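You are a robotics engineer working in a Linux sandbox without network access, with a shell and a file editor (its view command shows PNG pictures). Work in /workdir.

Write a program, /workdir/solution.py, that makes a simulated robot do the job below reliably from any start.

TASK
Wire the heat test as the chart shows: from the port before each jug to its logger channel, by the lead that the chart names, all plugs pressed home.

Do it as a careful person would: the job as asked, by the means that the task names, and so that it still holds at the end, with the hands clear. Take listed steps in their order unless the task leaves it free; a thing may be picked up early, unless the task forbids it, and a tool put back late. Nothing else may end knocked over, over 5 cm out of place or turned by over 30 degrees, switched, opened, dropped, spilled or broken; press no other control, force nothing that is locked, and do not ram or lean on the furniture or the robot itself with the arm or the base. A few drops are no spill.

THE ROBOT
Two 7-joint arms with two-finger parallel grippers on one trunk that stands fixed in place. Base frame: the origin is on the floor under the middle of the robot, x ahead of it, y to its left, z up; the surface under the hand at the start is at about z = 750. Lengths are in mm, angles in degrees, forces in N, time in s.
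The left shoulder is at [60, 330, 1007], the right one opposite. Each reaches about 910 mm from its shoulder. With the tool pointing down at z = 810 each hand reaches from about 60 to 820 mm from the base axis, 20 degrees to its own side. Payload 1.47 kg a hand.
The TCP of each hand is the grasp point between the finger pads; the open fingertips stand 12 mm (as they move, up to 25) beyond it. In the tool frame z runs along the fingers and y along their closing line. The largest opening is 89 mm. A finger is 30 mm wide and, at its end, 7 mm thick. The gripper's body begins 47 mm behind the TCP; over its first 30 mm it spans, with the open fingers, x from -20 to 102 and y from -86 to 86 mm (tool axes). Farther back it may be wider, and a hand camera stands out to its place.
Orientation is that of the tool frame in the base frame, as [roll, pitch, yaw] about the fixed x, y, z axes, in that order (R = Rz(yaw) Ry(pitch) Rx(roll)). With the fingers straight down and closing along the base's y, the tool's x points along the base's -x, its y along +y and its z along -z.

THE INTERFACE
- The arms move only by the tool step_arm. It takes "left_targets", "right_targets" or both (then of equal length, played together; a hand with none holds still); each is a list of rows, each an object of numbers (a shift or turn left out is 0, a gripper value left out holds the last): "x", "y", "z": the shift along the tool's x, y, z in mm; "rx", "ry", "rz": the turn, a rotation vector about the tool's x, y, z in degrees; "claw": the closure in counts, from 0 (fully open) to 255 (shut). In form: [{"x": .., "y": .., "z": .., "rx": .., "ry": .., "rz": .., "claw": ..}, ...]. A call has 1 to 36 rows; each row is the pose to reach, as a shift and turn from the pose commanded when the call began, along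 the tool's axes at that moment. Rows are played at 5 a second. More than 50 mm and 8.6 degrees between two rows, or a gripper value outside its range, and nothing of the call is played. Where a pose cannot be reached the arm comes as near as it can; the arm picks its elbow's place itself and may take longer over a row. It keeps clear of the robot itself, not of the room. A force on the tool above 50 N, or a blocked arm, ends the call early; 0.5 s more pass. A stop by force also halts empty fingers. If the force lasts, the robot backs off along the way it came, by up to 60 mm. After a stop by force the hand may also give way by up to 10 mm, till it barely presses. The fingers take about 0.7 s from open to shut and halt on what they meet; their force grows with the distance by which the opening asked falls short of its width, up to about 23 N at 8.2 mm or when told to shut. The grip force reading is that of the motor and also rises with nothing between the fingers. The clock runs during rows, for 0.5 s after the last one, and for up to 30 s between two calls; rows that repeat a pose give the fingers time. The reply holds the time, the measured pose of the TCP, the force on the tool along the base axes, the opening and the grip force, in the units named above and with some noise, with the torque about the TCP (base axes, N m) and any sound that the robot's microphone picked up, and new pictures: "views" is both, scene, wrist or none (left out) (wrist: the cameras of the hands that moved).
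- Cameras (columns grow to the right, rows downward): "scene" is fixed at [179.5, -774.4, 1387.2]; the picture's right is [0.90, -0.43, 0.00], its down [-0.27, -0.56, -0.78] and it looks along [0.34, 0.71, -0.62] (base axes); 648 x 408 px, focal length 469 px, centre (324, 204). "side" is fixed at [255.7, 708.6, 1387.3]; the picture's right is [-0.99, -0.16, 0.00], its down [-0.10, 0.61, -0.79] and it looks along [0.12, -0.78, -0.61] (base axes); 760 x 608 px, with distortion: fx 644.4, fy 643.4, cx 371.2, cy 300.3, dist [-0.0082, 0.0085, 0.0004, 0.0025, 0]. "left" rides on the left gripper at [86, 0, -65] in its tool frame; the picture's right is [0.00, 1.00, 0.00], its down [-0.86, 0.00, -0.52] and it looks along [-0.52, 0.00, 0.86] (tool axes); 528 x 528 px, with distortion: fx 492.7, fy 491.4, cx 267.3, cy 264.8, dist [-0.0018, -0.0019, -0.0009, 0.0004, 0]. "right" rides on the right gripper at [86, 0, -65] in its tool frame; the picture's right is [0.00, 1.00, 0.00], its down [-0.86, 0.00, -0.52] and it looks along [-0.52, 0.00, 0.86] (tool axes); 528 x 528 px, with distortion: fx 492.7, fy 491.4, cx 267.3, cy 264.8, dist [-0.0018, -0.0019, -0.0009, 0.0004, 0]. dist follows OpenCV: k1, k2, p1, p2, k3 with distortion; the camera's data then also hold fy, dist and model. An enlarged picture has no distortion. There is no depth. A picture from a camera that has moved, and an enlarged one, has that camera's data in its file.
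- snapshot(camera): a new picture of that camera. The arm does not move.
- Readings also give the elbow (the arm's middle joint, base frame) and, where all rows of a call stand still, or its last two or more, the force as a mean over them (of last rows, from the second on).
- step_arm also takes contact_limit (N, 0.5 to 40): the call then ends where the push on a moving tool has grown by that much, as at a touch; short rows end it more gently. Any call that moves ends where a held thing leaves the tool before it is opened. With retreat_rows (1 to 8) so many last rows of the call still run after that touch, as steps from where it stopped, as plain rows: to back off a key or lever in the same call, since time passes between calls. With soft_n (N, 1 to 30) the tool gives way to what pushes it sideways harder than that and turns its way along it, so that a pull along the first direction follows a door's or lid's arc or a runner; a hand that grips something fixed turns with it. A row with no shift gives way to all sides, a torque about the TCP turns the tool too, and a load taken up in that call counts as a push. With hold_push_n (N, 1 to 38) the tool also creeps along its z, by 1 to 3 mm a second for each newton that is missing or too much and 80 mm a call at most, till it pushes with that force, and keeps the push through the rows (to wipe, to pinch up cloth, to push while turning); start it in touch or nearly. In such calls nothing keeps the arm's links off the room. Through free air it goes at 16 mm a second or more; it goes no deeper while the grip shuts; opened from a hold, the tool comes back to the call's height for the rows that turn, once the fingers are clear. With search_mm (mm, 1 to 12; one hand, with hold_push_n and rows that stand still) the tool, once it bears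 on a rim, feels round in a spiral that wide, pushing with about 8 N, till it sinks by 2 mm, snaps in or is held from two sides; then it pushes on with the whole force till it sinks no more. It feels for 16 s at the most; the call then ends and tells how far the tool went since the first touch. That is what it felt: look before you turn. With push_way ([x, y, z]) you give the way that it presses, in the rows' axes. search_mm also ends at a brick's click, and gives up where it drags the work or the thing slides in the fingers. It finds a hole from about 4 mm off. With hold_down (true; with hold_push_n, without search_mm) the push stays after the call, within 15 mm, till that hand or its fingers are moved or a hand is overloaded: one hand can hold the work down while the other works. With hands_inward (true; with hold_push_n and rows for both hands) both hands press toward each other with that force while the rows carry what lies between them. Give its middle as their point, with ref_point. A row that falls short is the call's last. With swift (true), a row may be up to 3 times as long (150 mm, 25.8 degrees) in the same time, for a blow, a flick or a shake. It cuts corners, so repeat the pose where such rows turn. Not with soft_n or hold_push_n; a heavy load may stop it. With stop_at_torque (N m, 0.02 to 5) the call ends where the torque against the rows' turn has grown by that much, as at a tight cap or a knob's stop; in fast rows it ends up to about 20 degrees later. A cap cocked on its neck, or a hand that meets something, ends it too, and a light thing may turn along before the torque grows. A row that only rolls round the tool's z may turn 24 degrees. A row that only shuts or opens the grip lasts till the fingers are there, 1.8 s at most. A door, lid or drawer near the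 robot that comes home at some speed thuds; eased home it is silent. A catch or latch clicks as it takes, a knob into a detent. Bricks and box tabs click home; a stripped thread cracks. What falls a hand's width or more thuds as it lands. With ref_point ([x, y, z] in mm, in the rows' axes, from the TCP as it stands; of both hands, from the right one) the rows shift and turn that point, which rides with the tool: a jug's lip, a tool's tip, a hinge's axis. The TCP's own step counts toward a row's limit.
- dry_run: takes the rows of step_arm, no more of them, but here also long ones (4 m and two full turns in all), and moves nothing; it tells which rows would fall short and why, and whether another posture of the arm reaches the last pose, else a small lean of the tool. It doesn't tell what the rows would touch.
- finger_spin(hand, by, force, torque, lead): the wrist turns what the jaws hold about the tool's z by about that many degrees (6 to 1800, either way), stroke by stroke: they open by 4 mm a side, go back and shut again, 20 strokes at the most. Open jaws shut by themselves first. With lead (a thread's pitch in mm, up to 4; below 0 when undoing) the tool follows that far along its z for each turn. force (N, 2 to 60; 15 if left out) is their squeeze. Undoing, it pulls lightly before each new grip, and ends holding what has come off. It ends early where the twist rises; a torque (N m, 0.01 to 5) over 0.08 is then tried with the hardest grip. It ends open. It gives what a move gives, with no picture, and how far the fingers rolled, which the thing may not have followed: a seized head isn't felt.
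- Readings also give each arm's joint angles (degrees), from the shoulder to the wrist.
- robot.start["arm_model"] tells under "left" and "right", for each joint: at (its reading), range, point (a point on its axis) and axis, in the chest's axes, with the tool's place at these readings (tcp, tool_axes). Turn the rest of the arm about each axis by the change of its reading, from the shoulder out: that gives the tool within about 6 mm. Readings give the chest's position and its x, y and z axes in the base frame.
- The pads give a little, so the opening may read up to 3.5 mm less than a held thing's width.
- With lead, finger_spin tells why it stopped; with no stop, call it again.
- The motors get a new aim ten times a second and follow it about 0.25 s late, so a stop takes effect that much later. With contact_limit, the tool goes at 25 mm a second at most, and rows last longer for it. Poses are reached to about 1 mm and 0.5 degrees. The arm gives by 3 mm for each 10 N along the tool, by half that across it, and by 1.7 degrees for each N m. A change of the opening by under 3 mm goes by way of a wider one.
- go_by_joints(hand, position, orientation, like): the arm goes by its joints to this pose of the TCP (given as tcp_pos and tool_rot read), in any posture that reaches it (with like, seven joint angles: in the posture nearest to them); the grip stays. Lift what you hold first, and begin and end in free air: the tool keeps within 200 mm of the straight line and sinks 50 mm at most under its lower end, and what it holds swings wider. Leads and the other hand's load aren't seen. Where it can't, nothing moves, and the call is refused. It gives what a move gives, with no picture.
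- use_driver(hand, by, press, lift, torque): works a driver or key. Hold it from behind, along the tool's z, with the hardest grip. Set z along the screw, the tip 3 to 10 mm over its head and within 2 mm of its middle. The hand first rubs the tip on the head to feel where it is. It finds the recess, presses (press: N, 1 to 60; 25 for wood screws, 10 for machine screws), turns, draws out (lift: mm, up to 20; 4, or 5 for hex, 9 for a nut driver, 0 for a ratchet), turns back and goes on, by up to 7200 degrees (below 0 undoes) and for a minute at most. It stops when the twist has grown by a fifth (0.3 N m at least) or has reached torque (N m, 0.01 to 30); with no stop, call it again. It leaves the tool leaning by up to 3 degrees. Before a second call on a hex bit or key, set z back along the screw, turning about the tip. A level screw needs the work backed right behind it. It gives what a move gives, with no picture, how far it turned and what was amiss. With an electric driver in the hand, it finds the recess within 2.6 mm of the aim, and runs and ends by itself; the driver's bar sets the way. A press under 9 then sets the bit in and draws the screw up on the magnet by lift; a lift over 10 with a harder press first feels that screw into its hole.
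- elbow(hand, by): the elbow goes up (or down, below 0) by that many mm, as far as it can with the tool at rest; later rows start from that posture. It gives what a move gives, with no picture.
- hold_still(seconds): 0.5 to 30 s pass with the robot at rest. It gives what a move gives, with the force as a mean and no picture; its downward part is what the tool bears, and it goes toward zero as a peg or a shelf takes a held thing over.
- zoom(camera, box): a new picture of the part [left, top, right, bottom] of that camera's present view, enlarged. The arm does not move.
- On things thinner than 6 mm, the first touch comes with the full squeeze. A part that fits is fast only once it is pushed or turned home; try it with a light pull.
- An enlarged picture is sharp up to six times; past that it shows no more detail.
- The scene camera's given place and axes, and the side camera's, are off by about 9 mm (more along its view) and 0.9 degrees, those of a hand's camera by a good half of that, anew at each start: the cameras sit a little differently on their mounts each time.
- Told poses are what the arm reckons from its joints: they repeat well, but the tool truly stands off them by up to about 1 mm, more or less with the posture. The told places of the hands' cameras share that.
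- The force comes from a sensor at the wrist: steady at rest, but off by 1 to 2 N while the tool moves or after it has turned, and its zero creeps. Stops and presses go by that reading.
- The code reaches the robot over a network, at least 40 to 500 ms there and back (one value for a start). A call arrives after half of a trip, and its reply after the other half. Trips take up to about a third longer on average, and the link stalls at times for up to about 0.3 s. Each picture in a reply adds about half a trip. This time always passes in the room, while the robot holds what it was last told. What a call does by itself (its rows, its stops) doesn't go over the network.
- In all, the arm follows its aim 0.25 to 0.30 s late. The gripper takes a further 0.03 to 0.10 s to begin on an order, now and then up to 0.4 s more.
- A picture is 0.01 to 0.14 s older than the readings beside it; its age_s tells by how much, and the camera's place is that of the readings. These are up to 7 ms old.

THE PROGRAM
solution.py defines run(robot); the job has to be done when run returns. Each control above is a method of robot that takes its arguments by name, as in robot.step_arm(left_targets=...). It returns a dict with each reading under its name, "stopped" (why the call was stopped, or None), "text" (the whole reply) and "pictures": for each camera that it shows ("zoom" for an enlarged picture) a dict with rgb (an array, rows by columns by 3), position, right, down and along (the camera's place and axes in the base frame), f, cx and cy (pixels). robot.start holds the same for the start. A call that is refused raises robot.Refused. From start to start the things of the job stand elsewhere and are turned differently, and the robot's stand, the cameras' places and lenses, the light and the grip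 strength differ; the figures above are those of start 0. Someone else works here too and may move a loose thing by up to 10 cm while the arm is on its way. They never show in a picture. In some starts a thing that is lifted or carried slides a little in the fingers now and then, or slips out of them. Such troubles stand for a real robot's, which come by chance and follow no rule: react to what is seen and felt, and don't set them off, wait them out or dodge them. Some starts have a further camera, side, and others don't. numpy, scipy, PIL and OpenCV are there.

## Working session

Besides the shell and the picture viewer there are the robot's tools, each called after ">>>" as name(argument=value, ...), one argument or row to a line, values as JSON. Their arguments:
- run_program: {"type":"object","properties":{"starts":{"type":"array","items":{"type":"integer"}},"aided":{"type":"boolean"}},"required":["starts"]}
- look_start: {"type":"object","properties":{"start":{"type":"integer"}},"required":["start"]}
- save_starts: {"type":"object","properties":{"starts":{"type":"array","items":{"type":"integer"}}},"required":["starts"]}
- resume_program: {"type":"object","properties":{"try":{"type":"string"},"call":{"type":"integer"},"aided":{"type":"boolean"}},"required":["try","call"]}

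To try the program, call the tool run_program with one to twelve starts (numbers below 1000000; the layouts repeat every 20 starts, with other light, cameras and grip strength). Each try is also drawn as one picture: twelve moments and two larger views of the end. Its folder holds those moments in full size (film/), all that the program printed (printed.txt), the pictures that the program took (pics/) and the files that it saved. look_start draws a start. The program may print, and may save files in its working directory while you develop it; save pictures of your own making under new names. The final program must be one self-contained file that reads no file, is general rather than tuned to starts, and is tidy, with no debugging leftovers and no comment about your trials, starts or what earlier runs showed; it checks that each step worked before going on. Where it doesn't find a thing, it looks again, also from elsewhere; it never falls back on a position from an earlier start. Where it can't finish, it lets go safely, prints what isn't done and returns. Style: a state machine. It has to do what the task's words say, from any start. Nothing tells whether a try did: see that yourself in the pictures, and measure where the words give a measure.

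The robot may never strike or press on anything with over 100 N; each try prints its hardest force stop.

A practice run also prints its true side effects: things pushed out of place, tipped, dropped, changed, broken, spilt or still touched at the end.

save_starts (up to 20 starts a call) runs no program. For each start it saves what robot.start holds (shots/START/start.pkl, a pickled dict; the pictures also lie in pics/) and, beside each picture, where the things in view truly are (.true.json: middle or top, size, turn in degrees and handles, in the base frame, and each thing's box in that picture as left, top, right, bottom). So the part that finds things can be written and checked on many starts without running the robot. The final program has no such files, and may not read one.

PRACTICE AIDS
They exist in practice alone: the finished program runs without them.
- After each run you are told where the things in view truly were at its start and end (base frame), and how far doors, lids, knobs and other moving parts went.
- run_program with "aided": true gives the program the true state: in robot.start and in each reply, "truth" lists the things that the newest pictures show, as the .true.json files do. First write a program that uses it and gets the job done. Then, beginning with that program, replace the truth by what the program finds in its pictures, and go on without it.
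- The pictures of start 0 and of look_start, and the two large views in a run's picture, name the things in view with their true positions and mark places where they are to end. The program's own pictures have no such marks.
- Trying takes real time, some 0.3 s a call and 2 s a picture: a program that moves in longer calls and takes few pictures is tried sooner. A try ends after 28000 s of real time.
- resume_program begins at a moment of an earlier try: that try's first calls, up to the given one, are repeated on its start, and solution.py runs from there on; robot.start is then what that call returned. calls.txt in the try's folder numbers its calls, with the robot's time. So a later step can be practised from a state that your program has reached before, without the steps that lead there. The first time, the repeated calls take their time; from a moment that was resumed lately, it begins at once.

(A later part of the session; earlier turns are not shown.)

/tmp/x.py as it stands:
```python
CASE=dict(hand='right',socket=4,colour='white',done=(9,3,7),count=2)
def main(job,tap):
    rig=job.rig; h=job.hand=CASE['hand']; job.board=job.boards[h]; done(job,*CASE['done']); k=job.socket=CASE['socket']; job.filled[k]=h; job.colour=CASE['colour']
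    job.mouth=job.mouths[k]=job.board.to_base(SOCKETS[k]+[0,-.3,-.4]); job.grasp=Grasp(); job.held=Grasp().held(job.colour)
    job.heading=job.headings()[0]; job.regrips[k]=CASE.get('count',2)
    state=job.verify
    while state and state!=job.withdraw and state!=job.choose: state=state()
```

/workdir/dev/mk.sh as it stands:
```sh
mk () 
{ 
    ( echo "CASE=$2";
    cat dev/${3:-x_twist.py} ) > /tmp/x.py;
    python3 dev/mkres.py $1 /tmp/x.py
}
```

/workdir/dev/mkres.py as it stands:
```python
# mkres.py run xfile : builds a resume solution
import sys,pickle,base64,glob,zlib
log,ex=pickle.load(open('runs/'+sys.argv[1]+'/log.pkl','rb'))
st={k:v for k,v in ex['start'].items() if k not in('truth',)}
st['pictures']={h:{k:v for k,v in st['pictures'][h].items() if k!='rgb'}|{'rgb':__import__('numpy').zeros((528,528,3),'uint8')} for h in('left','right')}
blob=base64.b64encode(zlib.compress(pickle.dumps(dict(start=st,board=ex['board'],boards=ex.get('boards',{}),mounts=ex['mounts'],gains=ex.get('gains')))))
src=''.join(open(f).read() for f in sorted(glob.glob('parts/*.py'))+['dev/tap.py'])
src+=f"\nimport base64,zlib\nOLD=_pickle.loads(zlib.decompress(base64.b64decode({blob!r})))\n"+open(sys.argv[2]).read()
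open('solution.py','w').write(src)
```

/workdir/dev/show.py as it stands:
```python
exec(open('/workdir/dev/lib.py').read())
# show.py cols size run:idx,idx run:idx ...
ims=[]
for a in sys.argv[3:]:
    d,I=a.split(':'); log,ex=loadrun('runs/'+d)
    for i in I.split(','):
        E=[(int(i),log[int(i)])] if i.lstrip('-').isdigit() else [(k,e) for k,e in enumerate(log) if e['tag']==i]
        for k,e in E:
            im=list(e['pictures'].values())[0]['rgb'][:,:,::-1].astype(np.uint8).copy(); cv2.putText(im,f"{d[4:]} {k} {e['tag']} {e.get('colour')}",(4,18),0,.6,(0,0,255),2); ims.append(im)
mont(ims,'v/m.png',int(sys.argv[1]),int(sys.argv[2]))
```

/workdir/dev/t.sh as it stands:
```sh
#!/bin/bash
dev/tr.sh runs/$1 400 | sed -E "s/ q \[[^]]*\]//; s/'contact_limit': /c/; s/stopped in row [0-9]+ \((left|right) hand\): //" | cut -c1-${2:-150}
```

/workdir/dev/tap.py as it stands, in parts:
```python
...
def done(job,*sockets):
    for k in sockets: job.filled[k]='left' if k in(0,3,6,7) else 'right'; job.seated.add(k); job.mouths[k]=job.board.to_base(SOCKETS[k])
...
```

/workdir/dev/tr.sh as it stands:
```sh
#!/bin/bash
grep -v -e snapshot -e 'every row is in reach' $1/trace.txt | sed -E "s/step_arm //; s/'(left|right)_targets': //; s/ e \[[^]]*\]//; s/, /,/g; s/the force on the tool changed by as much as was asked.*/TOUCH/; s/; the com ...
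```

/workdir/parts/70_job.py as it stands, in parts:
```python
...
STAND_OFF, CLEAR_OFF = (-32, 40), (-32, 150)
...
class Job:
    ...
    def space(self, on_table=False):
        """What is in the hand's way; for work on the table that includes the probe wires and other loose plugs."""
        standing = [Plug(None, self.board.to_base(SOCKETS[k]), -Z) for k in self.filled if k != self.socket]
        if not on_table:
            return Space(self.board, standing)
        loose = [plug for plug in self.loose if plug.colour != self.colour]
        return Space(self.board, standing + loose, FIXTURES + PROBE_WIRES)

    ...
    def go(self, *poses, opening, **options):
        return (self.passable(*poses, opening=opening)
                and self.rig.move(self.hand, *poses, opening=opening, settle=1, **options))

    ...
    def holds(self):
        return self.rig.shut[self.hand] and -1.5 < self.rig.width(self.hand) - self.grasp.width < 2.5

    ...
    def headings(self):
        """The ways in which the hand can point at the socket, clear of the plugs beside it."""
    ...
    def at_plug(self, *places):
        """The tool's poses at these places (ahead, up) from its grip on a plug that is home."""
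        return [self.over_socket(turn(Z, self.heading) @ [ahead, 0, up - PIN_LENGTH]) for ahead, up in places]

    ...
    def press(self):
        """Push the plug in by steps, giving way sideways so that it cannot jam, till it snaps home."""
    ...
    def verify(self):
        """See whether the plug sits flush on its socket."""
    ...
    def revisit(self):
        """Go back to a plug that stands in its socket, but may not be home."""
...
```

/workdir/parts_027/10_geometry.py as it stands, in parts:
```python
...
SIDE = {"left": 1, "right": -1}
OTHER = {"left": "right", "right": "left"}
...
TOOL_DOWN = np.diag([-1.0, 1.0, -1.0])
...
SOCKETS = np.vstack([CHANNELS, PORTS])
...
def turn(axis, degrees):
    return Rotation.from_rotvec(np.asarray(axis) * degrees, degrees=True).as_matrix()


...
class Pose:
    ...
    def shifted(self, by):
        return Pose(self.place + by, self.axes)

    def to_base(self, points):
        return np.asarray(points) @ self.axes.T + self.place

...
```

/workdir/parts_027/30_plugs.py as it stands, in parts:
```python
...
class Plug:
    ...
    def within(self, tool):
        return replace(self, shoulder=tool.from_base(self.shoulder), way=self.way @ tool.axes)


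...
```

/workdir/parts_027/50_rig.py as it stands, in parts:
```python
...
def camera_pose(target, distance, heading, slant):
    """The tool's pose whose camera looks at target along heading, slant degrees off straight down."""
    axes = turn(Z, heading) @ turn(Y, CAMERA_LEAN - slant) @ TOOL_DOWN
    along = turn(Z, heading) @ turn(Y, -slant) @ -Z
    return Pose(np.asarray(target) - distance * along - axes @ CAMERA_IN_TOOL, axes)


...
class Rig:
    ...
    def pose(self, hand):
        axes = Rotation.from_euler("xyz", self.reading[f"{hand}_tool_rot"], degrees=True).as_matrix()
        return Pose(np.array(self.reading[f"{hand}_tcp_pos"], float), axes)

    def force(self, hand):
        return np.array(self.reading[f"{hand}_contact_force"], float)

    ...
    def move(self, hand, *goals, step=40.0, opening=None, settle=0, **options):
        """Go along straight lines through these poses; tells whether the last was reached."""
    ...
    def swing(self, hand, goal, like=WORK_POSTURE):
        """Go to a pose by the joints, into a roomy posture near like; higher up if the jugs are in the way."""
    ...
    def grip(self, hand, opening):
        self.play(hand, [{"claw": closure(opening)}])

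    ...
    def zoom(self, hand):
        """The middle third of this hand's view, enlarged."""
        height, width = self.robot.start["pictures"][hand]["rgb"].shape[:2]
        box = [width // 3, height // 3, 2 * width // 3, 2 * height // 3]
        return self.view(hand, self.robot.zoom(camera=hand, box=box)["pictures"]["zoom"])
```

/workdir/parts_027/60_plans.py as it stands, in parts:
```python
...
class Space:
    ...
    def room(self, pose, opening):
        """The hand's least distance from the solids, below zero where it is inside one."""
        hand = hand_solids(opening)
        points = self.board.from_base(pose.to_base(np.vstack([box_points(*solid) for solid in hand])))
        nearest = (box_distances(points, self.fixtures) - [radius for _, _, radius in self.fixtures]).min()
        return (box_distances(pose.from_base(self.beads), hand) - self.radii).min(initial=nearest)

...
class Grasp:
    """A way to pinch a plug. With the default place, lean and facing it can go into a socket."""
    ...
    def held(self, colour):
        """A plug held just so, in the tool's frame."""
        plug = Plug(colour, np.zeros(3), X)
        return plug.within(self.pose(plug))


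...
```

View /workdir/v/m.png

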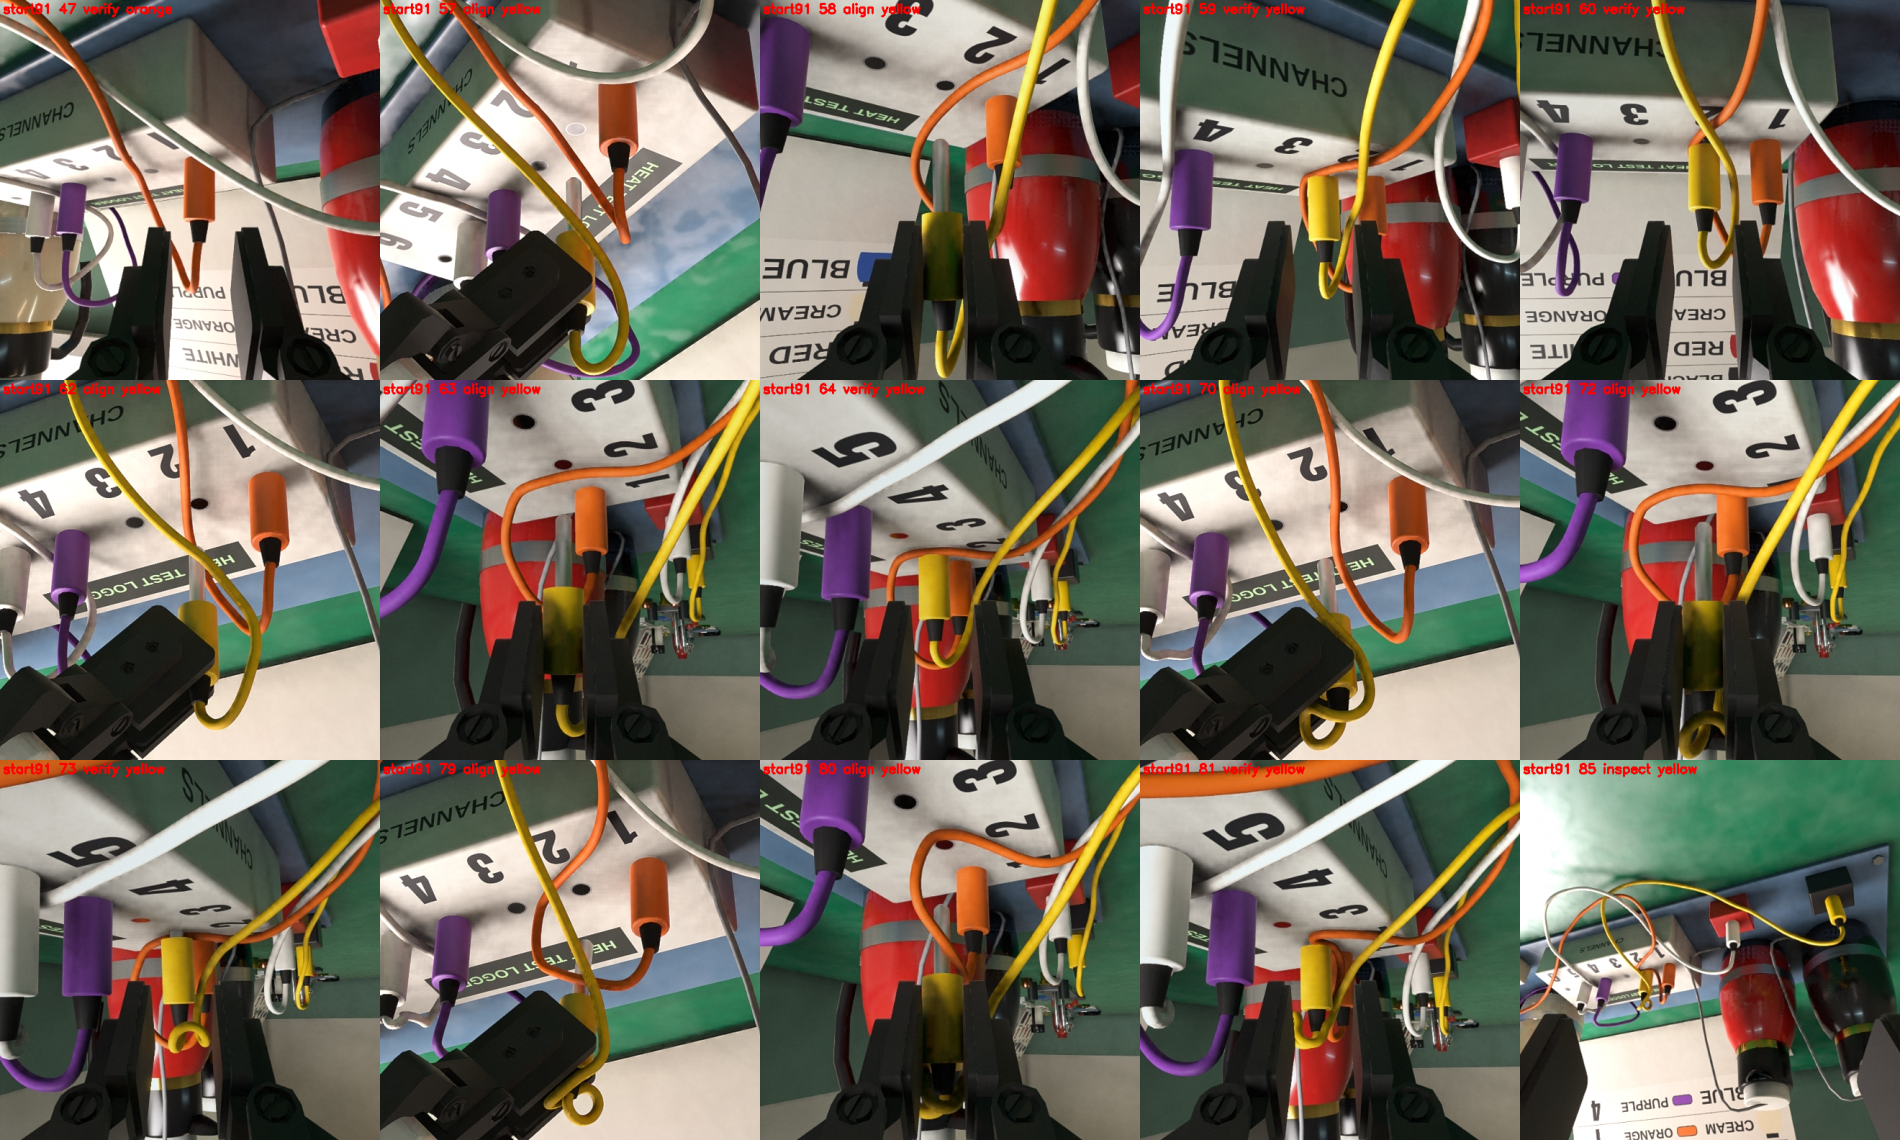

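```bash
cd /workdir && for s in 91 65 93; do echo $s; grep -n -A1 "== verify" runs/031_start$s/trace.txt | grep -B1 snapshot | paste - - - | awk '{print $3,$5,$6}' | sed 's/ [0-9]*-/ call /' | tr '\n' ';'; echo; done
cat > dev/x_side.py <<'E'
def main(job,tap):
    rig=job.rig; h=job.hand=CASE['hand']; job.board=job.boards[h]; done(job,*CASE['done']); k=job.socket=CASE['socket']; job.filled[k]=h; job.colour=CASE['colour']
    job.mouth=job.mouths[k]=job.board.to_base(SOCKETS[k]+[0,-.3,-.4]); job.grasp=Grasp(); job.held=Grasp().held(job.colour)
    job.heading=job.headings()[0]; job.regrips[k]=1
    o=OTHER[h]; pose=camera_pose(job.mouth+20*Z,420,35*SIDE[h],58); rig.swing(o,pose); rig.move(o,pose,settle=1)
    def pic(t): tap.tag=t; rig.zoom(o)
    job.verify()
    for hd,d in CASE['ways']:
        if job.plug.shoulder[2]-job.mouth[2]<1: break
        job.mouth=np.r_[job.plug.shoulder[:2],job.mouth[2]]
        R=turn(Z,job.board.yaw-hd*SIDE[h])
        P=lambda a,u: Pose(job.mouth+R@[a*d,0,u+25],R@TOOL_DOWN)
        print('room',[round(job.space().room(P(a,u),20),1) for a,u in((-25,130),(-25,1.5),(0,1.5))])
        print('go',job.go(*job.at_plug(CLEAR_OFF),P(-25,130),opening=20)); pic('above')
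        print('down',rig.move(h,P(-25,1.0),step=5,contact_limit=8),rig.force(h),rig.pose(h).place-P(-25,0).place); pic('down')
        u=max(rig.pose(h).place[2]-P(0,0).place[2],1.0)
        print('sweep',rig.move(h,P(-25,u),P(4,u),step=2,contact_limit=22),rig.force(h),rig.pose(h).place-P(0,0).place); pic('swept')
        rig.move(h,rig.pose(h).shifted(6*Z),step=3,contact_limit=10)
        if rig.move(h,P(0,u+6),step=3,contact_limit=10):
            rig.grip(h,0); job.held=job.plug.within(rig.pose(h))
            if job.holds(): job.press(); pic('pressed')
        rig.grip(h,21); job.revisit(); job.verify()
E
```

```text
91
purple 9 call 82;purple 3 call 125;white 7 call 166;white 4 call 208;orange 8 call 256;orange 0 call 299;yellow 6 call 340;yellow 1 call 390;yellow 1 call 396;yellow 1 call 422;yellow 1 call 459;yellow 1 call 485;yellow 1 call 491;yellow 1 call 579;yellow 1 call 585;yellow 1 call 591;yellow 1 call 684;yellow 1 call 690;yellow 1 call 696;
65
purple 9 call 79;purple 3 call 122;white 7 call 164;white 4 call 206;orange 8 call 248;orange 0 call 291;yellow 6 call 332;yellow 1 call 388;yellow 1 call 394;yellow 1 call 419;yellow 1 call 466;yellow 1 call 472;yellow 1 call 478;yellow 1 call 525;yellow 1 call 532;yellow 1 call 538;yellow 1 call 623;yellow 1 call 629;yellow 1 call 635;
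93
purple 9 call 82;purple 3 call 147;white 7 call 189;white 4 call 239;white 4 call 264;white 4 call 279;white 4 call 310;orange 8 call 357;orange 0 call 400;yellow 6 call 441;yellow 1 call 486;
```

```bash
cd /workdir && . dev/mk.sh; mk 031_start91 "dict(hand='right',socket=1,colour='yellow',done=(9,3,7,4,8,0,6),ways=[(90,-1),(90,1),(0,-1),(0,1)])" x_side.py; sed -n 386,392p runs/031_start91/calls.txt | cut -c1-120
```

```text
386 697.5 s step_arm
387 699.8 s step_arm
388 701.4 s step_arm
389 701.6 s snapshot
390 702.2 s dry_run
391 707.4 s step_arm
392 711.1 s step_arm
```

>>> resume_program(
  try="031_start91",
  call=389,
)

```text
start 91: the program ran to its end; ended at 757 s after 31 calls; force stops 0; side effects: none; picture: runs/032_start91/film.png
truly, at the start (base frame, mm): yellow lead middle [430.0, 53.0, 753.0]; yellow plug middle [440.0, 337.0, 757.0], turned 179.0 degrees; yellow plug middle [427.0, -232.0, 757.0], turned 7.0 degrees; white lead middle [413.0, -54.0, 753.0]; white plug middle [427.0, 228.0, 757.0], turned 0.0 degrees; white plug middle [387.0, -336.0, 757.0], turned 175.0 degrees; orange lead middle [468.0, -37.0, 753.0]; orange plug middle [470.0, 248.0, 757.0], turned 0.0 degrees; orange plug middle [461.0, -322.0, 757.0], turned 179.0 degrees; purple lead middle [524.0, -9.0, 753.0]; purple plug middle [527.0, 276.0, 757.0], turned -1.0 degrees; purple plug middle [516.0, -294.0, 757.0], turned 178.0 degrees
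truly, at the end (base frame, mm): yellow lead middle [575.0, 87.0, 810.0]; yellow plug middle [589.0, 255.0, 793.0], turned 138.0 degrees; yellow plug middle [617.0, 25.0, 809.0], turned 32.0 degrees; white lead middle [575.0, 4.0, 811.0]; white plug middle [589.0, 145.0, 793.0], turned -25.0 degrees; white plug middle [617.0, -65.0, 809.0], turned -174.0 degrees; orange lead middle [577.0, -39.0, 803.0]; orange plug middle [617.0, 55.0, 809.0], turned -38.0 degrees; orange plug middle [589.0, -185.0, 793.0], turned 150.0 degrees; purple lead middle [657.0, -153.0, 816.0]; purple plug middle [617.0, -35.0, 809.0], turned -17.0 degrees; purple plug middle [589.0, -295.0, 793.0], turned 149.0 degrees; wiring chart middle [944.0, -73.0, 926.0], turned -89.0 degrees
room [np.float64(38.1), np.float64(1.1), np.float64(1.1)]
go True
down False [0.7 0.6 1.7] [ 0.4  0.9 13.3]
sweep False [ 3.  11.1  2.7] [-1.9  4.  15.5]
verify press revisit verify | t 756.7 calls 30 pics 6 {'snap': 2} 3.2/1.12 0.4/0.99
```

```bash
cd /workdir && python3 dev/show.py 3 480 "032_start91:0,1,2,3,4,5" && dev/t.sh 032_start91 190
```

```text
1 go_by_joints left {} t 704.7 [411.7,167.2,1027.9] [-180.0,26.7,145.0] F [0.3,0.1,0.1] w 88.8 
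2 left {2} t 705.9 [411.9,167.3,1028.0] [-179.9,26.8,145.0] F [0.1,0.0,0.1] w 88.8 
== verify yellow right 1 
     fit yellow [-0.6 46.2 57.8] head 90 tilt 0.1 s 1.12 moved [-0.6  1.5  0.2] 
5 right {15} t 710.4 [616.0,50.9,959.3] [-179.9,0.1,-89.3] F [0.5,-0.3,-0.5] w 20.8 
6 zoom left {'box': [176,176,352,352]} 2.99 times; it has an f,cx and cy of its own pic 1
7 right {22,c8} t 716.2 [615.8,50.7,852.1] [-180.0,-0.1,-89.9] F [1.0,0.5,2.3] w 20.8 
8 right {4,c8} t 717.9 [616.5,51.3,843.1] [-179.8,0.0,-89.8] F [0.7,0.6,1.7] w 19.5 ['heard: snap',"TOUCH
9 zoom left {'box': [176,176,352,352]} 2.99 times; it has an f,cx and cy of its own pic 2
10 right {16,c22} t 722.2 [614.3,29.4,845.3] [-179.9,0.6,-89.2] F [3.0,11.1,2.7] w 20.4 
11 zoom left {'box': [176,176,352,352]} 2.99 times; it has an f,cx and cy of its own pic 3
12 right {2,c10} t 723.8 [615.2,24.8,845.9] [-179.9,0.0,-89.6] F [5.1,7.8,-2.9] w 20.4 
13 right {2,c10} t 724.9 [616.7,20.9,851.5] [179.8,-0.1,-89.8] F [1.3,1.2,0.2] w 19.9 
14 right {1} t 726.1 [617.7,21.2,852.1] [179.9,-0.2,-89.8] F [3.7,1.7,-0.2] w 15.5 
== press yellow right 1 
15 right {4} t 727.7 [618.3,22.1,852.6] [179.9,-0.1,-89.8] F [0.4,0.7,6.4] w 15.5 
16 right {4} t 729.3 [618.6,22.7,851.1] [179.8,0.0,-89.8] F [-1.7,-0.4,10.4] w 15.5 
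17 right {4} t 730.9 [618.1,22.2,849.2] [179.9,0.1,-89.8] F [-1.7,0.1,13.0] w 15.5 ['heard: snap']
18 right {4} t 732.4 [618.1,22.2,849.2] [-180.0,0.2,-89.8] F [-2.0,0.2,14.9] w 15.5 
19 right {4} t 734.0 [618.0,22.1,849.2] [179.9,0.2,-89.8] F [-0.5,1.0,12.1] w 15.5 
20 zoom left {'box': [176,176,352,352]} 2.99 times; it has an f,cx and cy of its own pic 4
21 right {1} t 737.1 [618.2,21.2,849.4] [179.6,0.0,-89.8] F [0.4,0.3,-0.4] w 20.8 
== revisit yellow right 1 
22 right {5,c12.0} t 745.1 [616.6,20.4,1022.6] [179.6,0.1,-89.8] F [0.1,-0.1,0.0] w 20.4 
23 right {1,c12.0} t 747.1 [617.0,19.3,991.6] [179.5,0.0,-89.8] F [0.1,-0.2,-0.2] w 20.4 
25 right {2,c12.0} t 748.5 [617.9,18.8,992.8] [-179.9,0.1,-89.9] F [-0.3,0.2,0.2] w 88.8 
26 right {1,c12.0} t 750.7 [618.5,19.1,1029.6] [-179.9,0.1,-89.9] F [0.2,-0.2,0.1] w 88.8 
27 go_by_joints right {} t 753.3 [407.7,-147.2,1168.0] [180.0,-0.9,-139.7] F [0.0,-0.5,0.1] w 88.8 
29 right {12} t 756.7 [571.1,-6.2,876.7] [-180.0,44.8,-147.7] F [-0.1,-0.2,0.2] w 18.9 
== verify yellow right 1 
     fit yellow [-1.  45.7 55. ] head 90 tilt 0.3 s 0.99 moved [-1.   1.  -2.6] 
```

View /workdir/v/m.png

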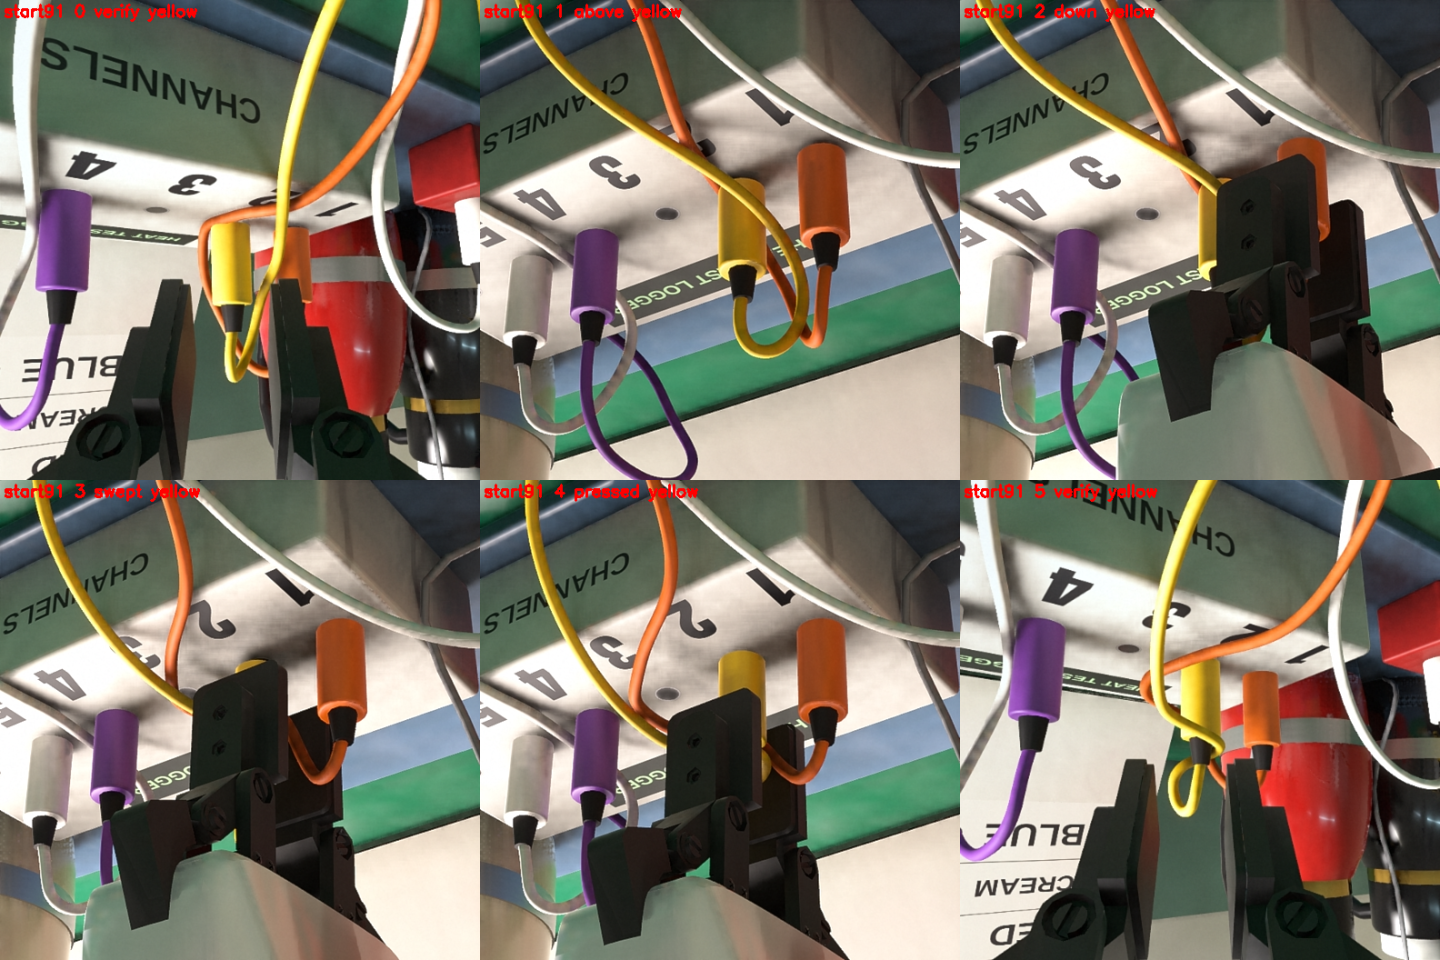

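```bash
cd /workdir && . dev/mk.sh; mk 031_start65 "dict(hand='right',socket=1,colour='yellow',done=(9,3,7,4,8,0,6),ways=[(90,-1),(90,1),(0,-1),(0,1)])" x_side.py; sed -n 385,388p runs/031_start65/calls.txt | cut -c1-120
```

```text
385 766.6 s step_arm
386 768.8 s step_arm
387 770.5 s step_arm
388 770.9 s snapshot
```

>>> resume_program(
  try="031_start65",
  call=387,
)

```text
start 65: the program ran to its end; ended at 955 s after 98 calls; force stops 0; side effects: none; picture: runs/033_start65/film.png
truly, at the start (base frame, mm): yellow lead middle [322.0, 109.0, 753.0]; yellow plug middle [381.0, 387.0, 757.0], turned -11.0 degrees; yellow plug middle [259.0, -169.0, 757.0], turned 172.0 degrees; white lead middle [285.0, -11.0, 753.0]; white plug middle [271.0, 272.0, 757.0], turned 3.0 degrees; white plug middle [291.0, -293.0, 757.0], turned 175.0 degrees; orange lead middle [336.0, 7.0, 753.0]; orange plug middle [324.0, 289.0, 757.0], turned 5.0 degrees; orange plug middle [331.0, -278.0, 757.0], turned 180.0 degrees; purple lead middle [384.0, -15.0, 753.0]; purple plug middle [375.0, 270.0, 757.0], turned 2.0 degrees; purple plug middle [388.0, -300.0, 757.0], turned -179.0 degrees
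truly, at the end (base frame, mm): yellow lead middle [451.0, 99.0, 837.0]; yellow plug middle [439.0, 255.0, 793.0], turned -79.0 degrees; yellow plug middle [467.0, 25.0, 809.0], turned -139.0 degrees; white lead middle [417.0, 0.0, 804.0]; white plug middle [439.0, 145.0, 793.0], turned -22.0 degrees; white plug middle [467.0, -65.0, 809.0], turned -156.0 degrees; orange lead middle [428.0, -35.0, 807.0]; orange plug middle [467.0, 55.0, 809.0], turned -7.0 degrees; orange plug middle [439.0, -185.0, 793.0], turned 151.0 degrees; purple lead middle [508.0, -146.0, 818.0]; purple plug middle [467.0, -35.0, 809.0], turned -17.0 degrees; purple plug middle [439.0, -295.0, 793.0], turned 178.0 degrees; wiring chart middle [821.0, 76.0, 926.0], turned -97.0 degrees
room [np.float64(40.6), np.float64(1.1), np.float64(1.1)]
go True
down False [ 2.7 -0.1  4.5] [1.  1.9 8.4]
sweep True [2.1 4.2 3.1] [-2.2 -1.4  8.3]
room [np.float64(71.8), np.float64(1.1), np.float64(1.1)]
go True
down True [-0.1 -0.3  5.2] [0.2 0.7 3. ]
sweep False [ 0.9 -7.8  6.2] [ 2.3 -2.5  2.7]
room [np.float64(35.5), np.float64(1.1), np.float64(0.8)]
go False
down False [-1.4  0.   2. ] [-35.3 -11.1  26.4]
sweep False [-0.1 -0.2  0.1] [21.9 -1.6 25.8]
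verify press revisit verify press revisit verify revisit verify | t 954.5 calls 97 pics 15 {'snap': 1} 3.7/1.02 4.9/0.98 1.3/0.95 0.9/0.96
```

```bash
cd /workdir && python3 dev/show.py 5 380 "033_start65:0,1,2,3,4,5,6,7,8,9,10,11,12,13,14" && dev/t.sh 033_start65 170 | grep -v "right {4} t" | grep -v zoom
```

```text
1 go_by_joints left {} t 774.6 [261.5,170.3,1028.1] [179.8,26.8,145.0] F [-0.3,0.2,0.0] w 88.4 
2 left {2} t 775.9 [261.7,170.5,1028.2] [179.9,26.8,145.0] F [-0.2,0.1,-0.1] w 88.4 
== verify yellow right 1 
     fit yellow [-0.4 43.1 58.3] head -90 tilt 1.0 s 1.02 moved [-0.4 -1.6  0.7] 
5 right {14} t 780.9 [465.8,51.0,960.0] [179.8,-0.1,-89.7] F [1.3,0.7,-0.3] w 20.8 
7 right {22,c8} t 787.0 [467.4,49.5,851.7] [-179.7,0.0,-90.0] F [1.4,-0.5,2.6] w 21.1 
8 right {4,c8} t 789.1 [467.2,52.2,838.3] [-179.8,0.3,-90.2] F [2.7,-0.1,4.5] w 21.1 ["TOUCH
10 right {17,c22} t 794.1 [463.9,23.9,838.2] [179.9,0.1,-89.9] F [2.1,4.2,3.1] w 21.1 
12 right {2,c10} t 796.0 [464.1,22.5,842.2] [179.8,-0.1,-90.0] F [2.7,4.0,0.6] w 21.1 
13 right {2,c10} t 797.3 [465.8,23.1,843.3] [179.7,-0.3,-90.1] F [0.2,1.1,-0.6] w 20.8 
14 right {1} t 798.7 [466.6,22.9,844.5] [179.8,-0.3,-90.2] F [2.4,0.8,0.1] w 14.9 
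== press yellow right 1 
33 right {1} t 831.1 [466.7,23.3,840.1] [-179.5,0.4,-90.2] F [0.6,0.1,0.1] w 20.8 
== revisit yellow right 1 
34 right {5,c12.0} t 839.8 [463.5,22.9,1017.7] [179.9,-0.2,-90.2] F [0.0,0.0,-0.3] w 20.8 
35 right {1,c12.0} t 841.9 [463.6,22.8,987.0] [179.9,-0.3,-90.1] F [0.3,-0.1,0.4] w 20.8 
37 right {2,c12.0} t 843.8 [463.6,22.9,987.5] [179.8,0.0,-90.1] F [0.0,0.1,-0.2] w 88.8 
38 right {2,c12.0} t 846.5 [463.7,22.9,1031.2] [179.9,0.0,-90.1] F [0.1,0.2,-0.2] w 88.8 
39 go_by_joints right {} t 849.1 [256.7,-143.8,1168.4] [-179.8,-1.1,-140.1] F [-0.6,-0.1,0.0] w 88.8 
41 right {12} t 853.7 [420.4,0.3,877.4] [179.5,44.9,-148.4] F [-0.9,-0.3,0.2] w 19.1 
== verify yellow right 1 
     fit yellow [-0.7 43.7 59.5] head 90 tilt 0.4 s 0.98 moved [-0.7 -1.   1.9] 
44 right {14} t 858.6 [466.2,0.6,960.4] [179.9,-0.2,-89.9] F [0.1,0.2,0.2] w 19.1 
46 right {22,c8} t 864.6 [466.1,1.5,851.5] [179.9,-0.2,-90.0] F [0.2,-0.1,0.2] w 19.1 
47 right {4,c8} t 866.3 [466.0,1.6,832.9] [-179.5,0.1,-90.1] F [-0.1,-0.3,5.2] w 19.1 
49 right {16,c22} t 871.0 [468.1,23.4,832.6] [180.0,-0.3,-90.4] F [0.9,-7.8,6.2] w 19.5 
51 right {2,c10} t 872.9 [466.9,28.0,836.4] [179.9,0.0,-90.1] F [2.3,-0.9,0.8] w 19.5 
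52 right {2,c10} t 874.2 [465.9,26.1,838.7] [-180.0,0.1,-90.0] F [3.6,-0.5,-1.2] w 20.1 
53 right {1} t 875.7 [466.7,26.2,839.0] [180.0,0.1,-90.2] F [4.7,-0.3,-0.3] w 14.5 
== press yellow right 1 
60 right {1} t 886.3 [467.2,25.9,835.5] [179.7,0.2,-90.0] F [1.2,-0.2,0.3] w 20.8 
== revisit yellow right 1 
61 right {5,c12.0} t 895.0 [465.0,25.5,1025.8] [179.7,0.2,-90.0] F [-0.3,0.0,-0.1] w 20.5 
62 go_by_joints right {} t 897.4 [256.4,-143.7,1168.5] [-179.9,-1.0,-140.1] F [-1.2,-0.4,0.2] w 20.5 
64 right {12} t 901.2 [421.2,-0.4,877.2] [-179.9,44.7,-148.1] F [-1.3,-0.7,0.3] w 19.1 
== verify yellow right 1 
     fit yellow [-0.2 43.7 55.9] head -90 tilt 0.1 s 0.95 moved [-0.2 -1.  -1.7] 
66 dry_run right {6} right hand would fall short: row 6 (row 6: joint 7 at its end (1 is at the shoulder); short by 5.0 mm and 3.0 degrees; another posture of the arm rea
68 right {18,c8} t 906.3 [456.1,14.8,856.3] [176.4,22.4,-165.4] F [-1.4,0.0,2.0] w 19.1 ["TOUCH
70 right {22,c22} t 911.5 [488.3,24.3,855.6] [179.6,1.9,-178.7] F [0.1,0.3,0.1] w 19.1 
71 right {12,c22} t 912.7 [488.3,24.3,855.7] [179.6,1.9,-178.7] F [-0.1,-0.2,0.1] w 19.1 
73 right {2,c10} t 914.7 [488.3,24.1,861.1] [179.6,1.9,-178.7] F [-0.1,0.0,0.0] w 19.1 
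74 right {8,c10} t 916.4 [479.5,23.7,862.1] [179.7,1.0,-178.7] F [0.1,-0.1,-0.1] w 19.1 
75 right {1} t 918.1 [479.6,23.6,862.1] [179.7,0.9,-178.7] F [-0.1,-0.2,-0.1] w 20.8 
== revisit yellow right 1 
76 right {5,c12.0} t 922.5 [478.0,24.3,950.2] [179.8,1.1,-178.3] F [0.3,-0.2,-0.1] w 20.8 
77 right {1,c12.0} t 924.7 [480.6,22.1,920.3] [179.8,1.0,-178.3] F [-0.4,0.3,0.2] w 20.8 
79 right {2,c12.0} t 926.4 [481.1,22.9,920.5] [179.9,-0.1,-178.3] F [0.4,0.2,-0.2] w 88.8 
80 right {3,c12.0} t 929.3 [480.7,22.9,971.0] [179.9,0.0,-177.7] F [-0.2,0.3,-0.1] w 88.8 
81 right {1,c12.0} t 931.4 [478.7,25.3,941.5] [179.9,0.0,-177.7] F [-0.1,-0.2,0.0] w 88.8 
83 right {2,c12.0} t 933.6 [478.4,26.1,940.7] [-179.9,0.0,-177.7] F [0.2,0.0,-0.1] w 18.8 
84 right {3,c12.0} t 935.1 [477.5,26.6,949.6] [-179.8,-0.2,-177.5] F [-0.1,0.2,-0.1] w 18.8 
85 right {1,c12.0} t 937.2 [476.4,28.7,919.5] [-179.8,-0.2,-177.5] F [-0.1,0.0,0.4] w 18.8 
87 right {2,c12.0} t 938.9 [476.3,28.5,920.1] [-179.8,-0.1,-177.5] F [0.0,-0.2,0.2] w 88.8 
88 right {3,c12.0} t 941.5 [475.4,28.9,955.4] [-179.8,-0.1,-177.0] F [0.0,-0.1,-0.5] w 88.8 
89 right {1,c12.0} t 943.6 [475.7,27.8,925.1] [-179.8,-0.1,-177.0] F [0.1,0.2,0.1] w 88.8 
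91 right {2,c12.0} t 945.4 [475.7,28.1,925.3] [-179.8,-0.1,-177.1] F [0.3,-0.2,-0.1] w 18.8 
92 right {2} t 947.0 [474.8,28.1,985.0] [-179.8,-0.1,-177.1] F [-0.3,-0.4,-0.2] w 18.8 
93 go_by_joints right {} t 949.2 [257.3,-143.0,1248.8] [179.8,-1.1,-139.9] F [0.8,0.3,-0.5] w 18.8 
94 right {3} t 950.7 [256.5,-144.0,1168.2] [-179.7,-1.3,-140.4] F [0.8,0.3,-0.6] w 18.8 
96 right {12} t 954.5 [420.5,0.2,877.6] [-179.8,44.9,-147.5] F [0.0,0.4,-0.4] w 18.8 
== verify yellow right 1 
     fit yellow [ 1.  43.9 55.5] head 90 tilt 0.6 s 0.96 moved [ 1.  -0.8 -2.1] 
```

View /workdir/v/m.png

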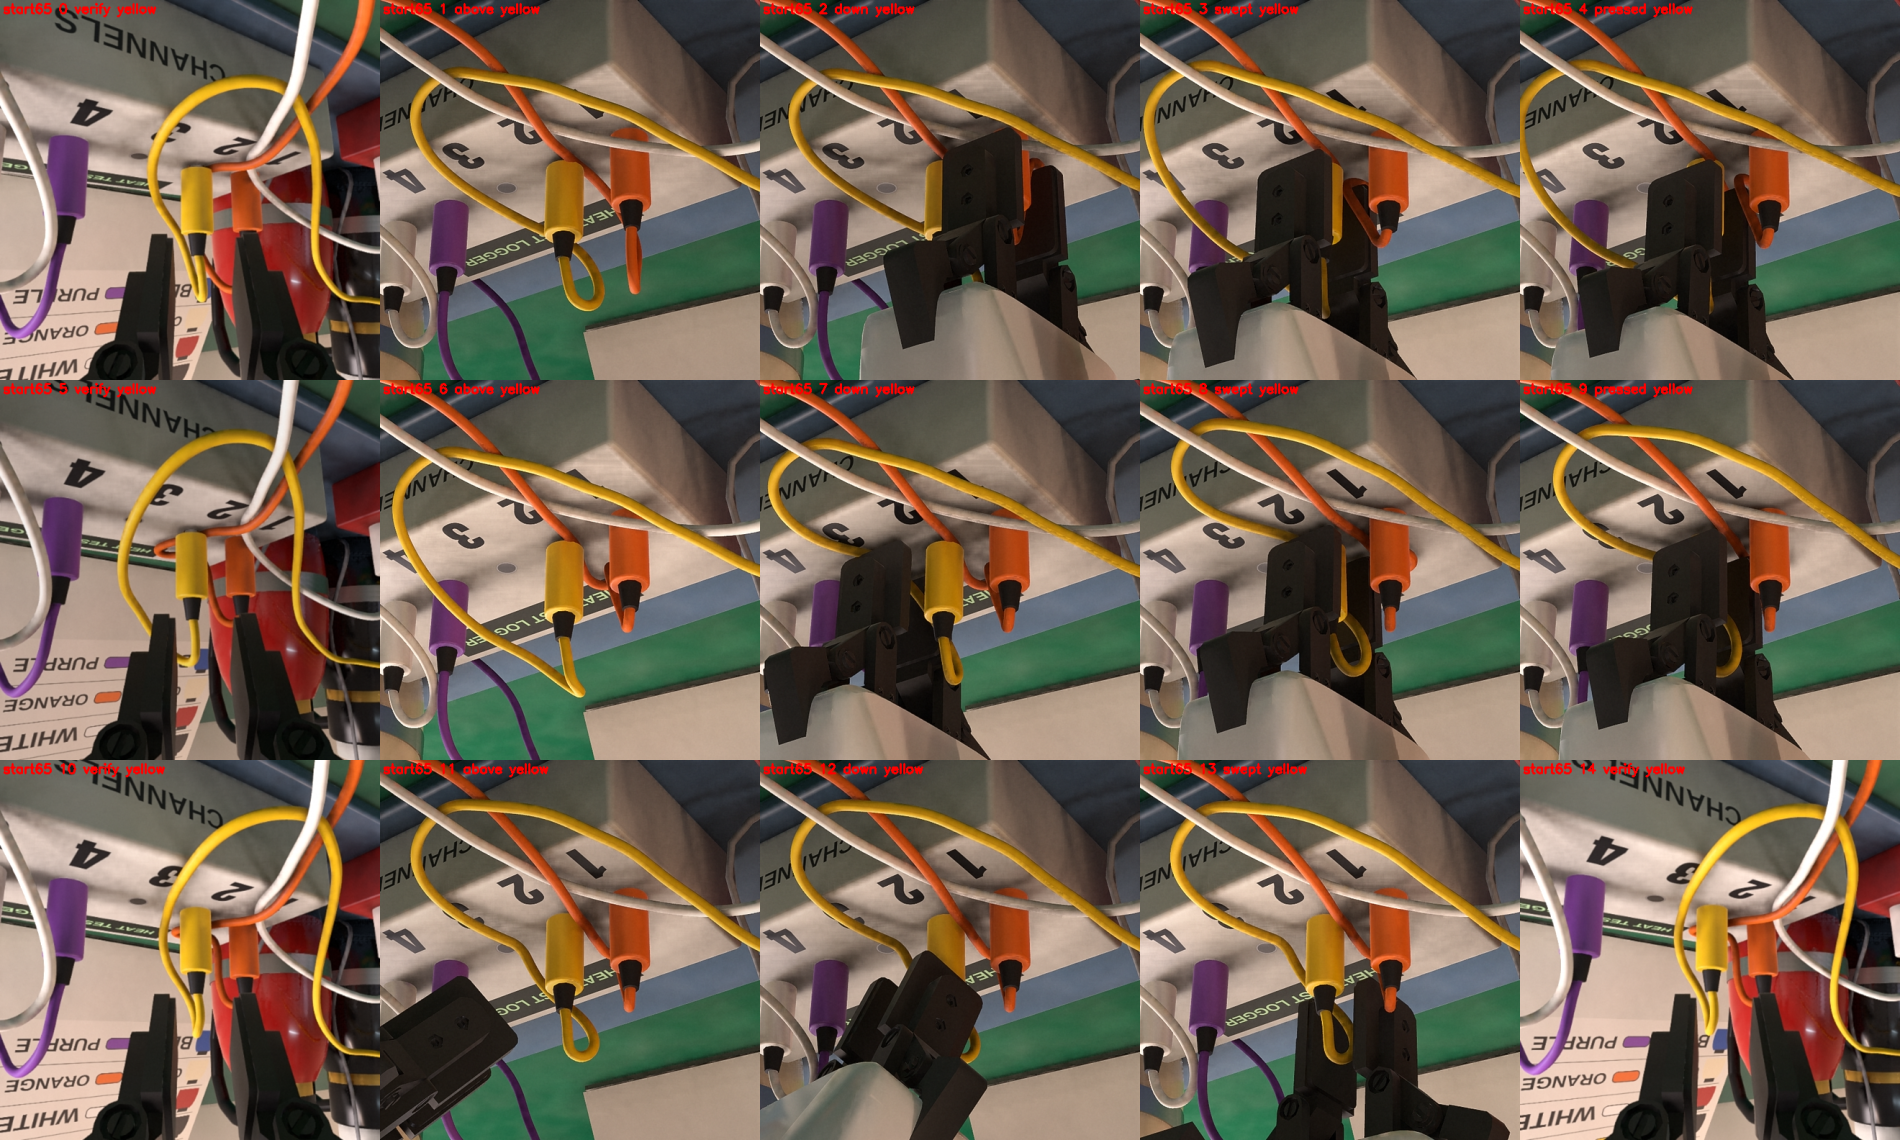

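```bash
cd /workdir && python3 dev/show.py 4 450 "031_start93:37,40,41,42" && dev/t.sh 031_start93 170 | awk '/== unplug/{f=1} f' | head -44 | grep -v "left"; . dev/mk.sh; mk 031_start93 "dict(hand='right',socket=4,colour='white',done=(9,3,7),ways=[(90,1),(90,-1),(90,1)])" x_side.py
```

```text
== unplug white right 4 
283 right {19,c32.0} t 587.8 [544.6,-11.9,879.3] [-179.9,44.8,170.0] F [0.3,-0.2,-0.2] w 14.8 ['heard: pop']
284 right {3,c12.0} t 590.4 [543.8,-11.1,914.7] [179.9,45.2,169.9] F [-0.2,0.0,-0.2] w 14.8 
== carry white right 4 
286 right {22,c12.0} t 604.3 [576.0,-54.3,941.0] [179.7,45.0,-155.7] F [0.2,0.2,-0.7] w 14.8 
287 right {7,c12.0} t 610.1 [546.0,-24.2,890.2] [-179.6,44.9,-155.7] F [0.0,-0.1,-0.3] w 14.8 
== align white right 4 
     fit white [ -0.8 -44.7 107.1] head -173 tilt 1.2 s 0.57 moved [-0.8 -0.3 -1.1] 
     mouth [-0.1  0.6  0.3] held [-7.8 -0.2 21. ] 43.9
== enter white right 4 
293 right {4,c6} t 620.4 [545.1,-23.4,874.8] [-179.3,46.0,-155.7] F [0.1,0.1,-0.1] w 14.8 
294 right {10,c11} t 623.5 [545.3,-24.7,862.3] [-179.4,46.2,-155.7] F [1.4,0.1,0.4] w 14.8 
== press white right 4 
295 right {4} t 625.3 [545.0,-24.5,858.0] [-179.3,46.0,-155.7] F [0.8,0.1,0.2] w 14.8 
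296 right {4} t 627.0 [545.4,-24.5,855.7] [-179.4,46.1,-155.7] F [-1.2,-0.4,3.5] w 14.8 
297 right {4} t 628.7 [545.7,-24.3,852.5] [-179.5,46.1,-155.8] F [-1.1,-0.1,2.9] w 14.8 
298 right {4} t 630.4 [545.5,-24.7,849.5] [-179.4,46.4,-155.8] F [-0.5,-0.7,6.0] w 14.8 
299 right {4} t 632.1 [545.9,-23.5,848.1] [-178.9,46.9,-155.0] F [-1.0,-1.1,8.9] w 14.8 
300 right {4} t 633.9 [546.2,-23.6,847.1] [-179.0,47.2,-155.0] F [-1.1,-0.8,11.7] w 14.8 
301 right {4} t 635.6 [546.3,-23.5,840.9] [-179.0,47.1,-155.0] F [-0.9,-0.2,9.1] w 14.8 
302 right {4} t 637.4 [546.2,-23.9,840.4] [-179.1,47.5,-155.1] F [-1.3,-0.7,13.8] w 14.8 
303 right {4} t 639.2 [546.4,-23.5,838.7] [-179.1,47.8,-155.1] F [-2.4,-1.4,17.0] w 14.8 
304 right {4} t 641.0 [546.6,-23.3,838.3] [-179.1,48.2,-155.2] F [-2.6,-2.0,20.0] w 14.8 
305 right {4} t 642.7 [546.1,-23.6,836.2] [-179.1,48.3,-155.2] F [-1.1,-1.5,20.4] w 14.8 ['heard: snap']
306 right {4} t 644.4 [546.3,-23.4,835.8] [-179.1,48.4,-155.1] F [-0.9,-0.8,20.5] w 14.8 
307 right {4} t 646.2 [546.0,-23.6,835.8] [-179.1,48.0,-155.0] F [0.8,0.7,15.4] w 14.8 
== release white right 4 
308 right {1} t 648.4 [545.6,-24.0,836.4] [-179.1,48.0,-155.0] F [0.0,-0.1,0.0] w 20.9 
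309 right {4} t 650.2 [514.5,-38.3,867.2] [-179.1,44.4,-155.4] F [-0.1,-0.1,0.3] w 20.9 
== verify white right 4 
     fit white [ -0.7 -44.5  56.7] head -90 tilt 0.1 s 1.1 moved [-0.6 -0.1 -1.7] 
== withdraw white right 4 
311 right {5,c12.0} t 658.3 [514.5,-37.5,1030.1] [-178.6,44.0,-155.1] F [0.2,-0.1,-0.1] w 20.9 
313 right {7} t 661.2 [355.4,-97.6,1167.9] [179.7,-0.6,-140.3] F [-1.0,1.1,1.1] w 88.4 
== choose white right 4 
== find orange right None 
314 go_by_joints right {} t 663.4 [405.2,-210.5,1050.1] [179.9,-31.2,-89.6] F [-2.7,1.1,2.1] w 88.4 
316 right {2} t 665.2 [405.7,-211.6,1050.3] [180.0,-31.2,-90.3] F [-2.6,1.0,2.1] w 88.4 
     fit yellow [-225.3 -246.3    6.4] head -93 tilt 85.8 s 0.89 moved [ 5.3 -1.5 -1.1] 
     fit orange [-143.4 -247.3    6.7] head -90 tilt 86.7 s 1.15 moved [-1.4 -0.3 -0.8] 
```

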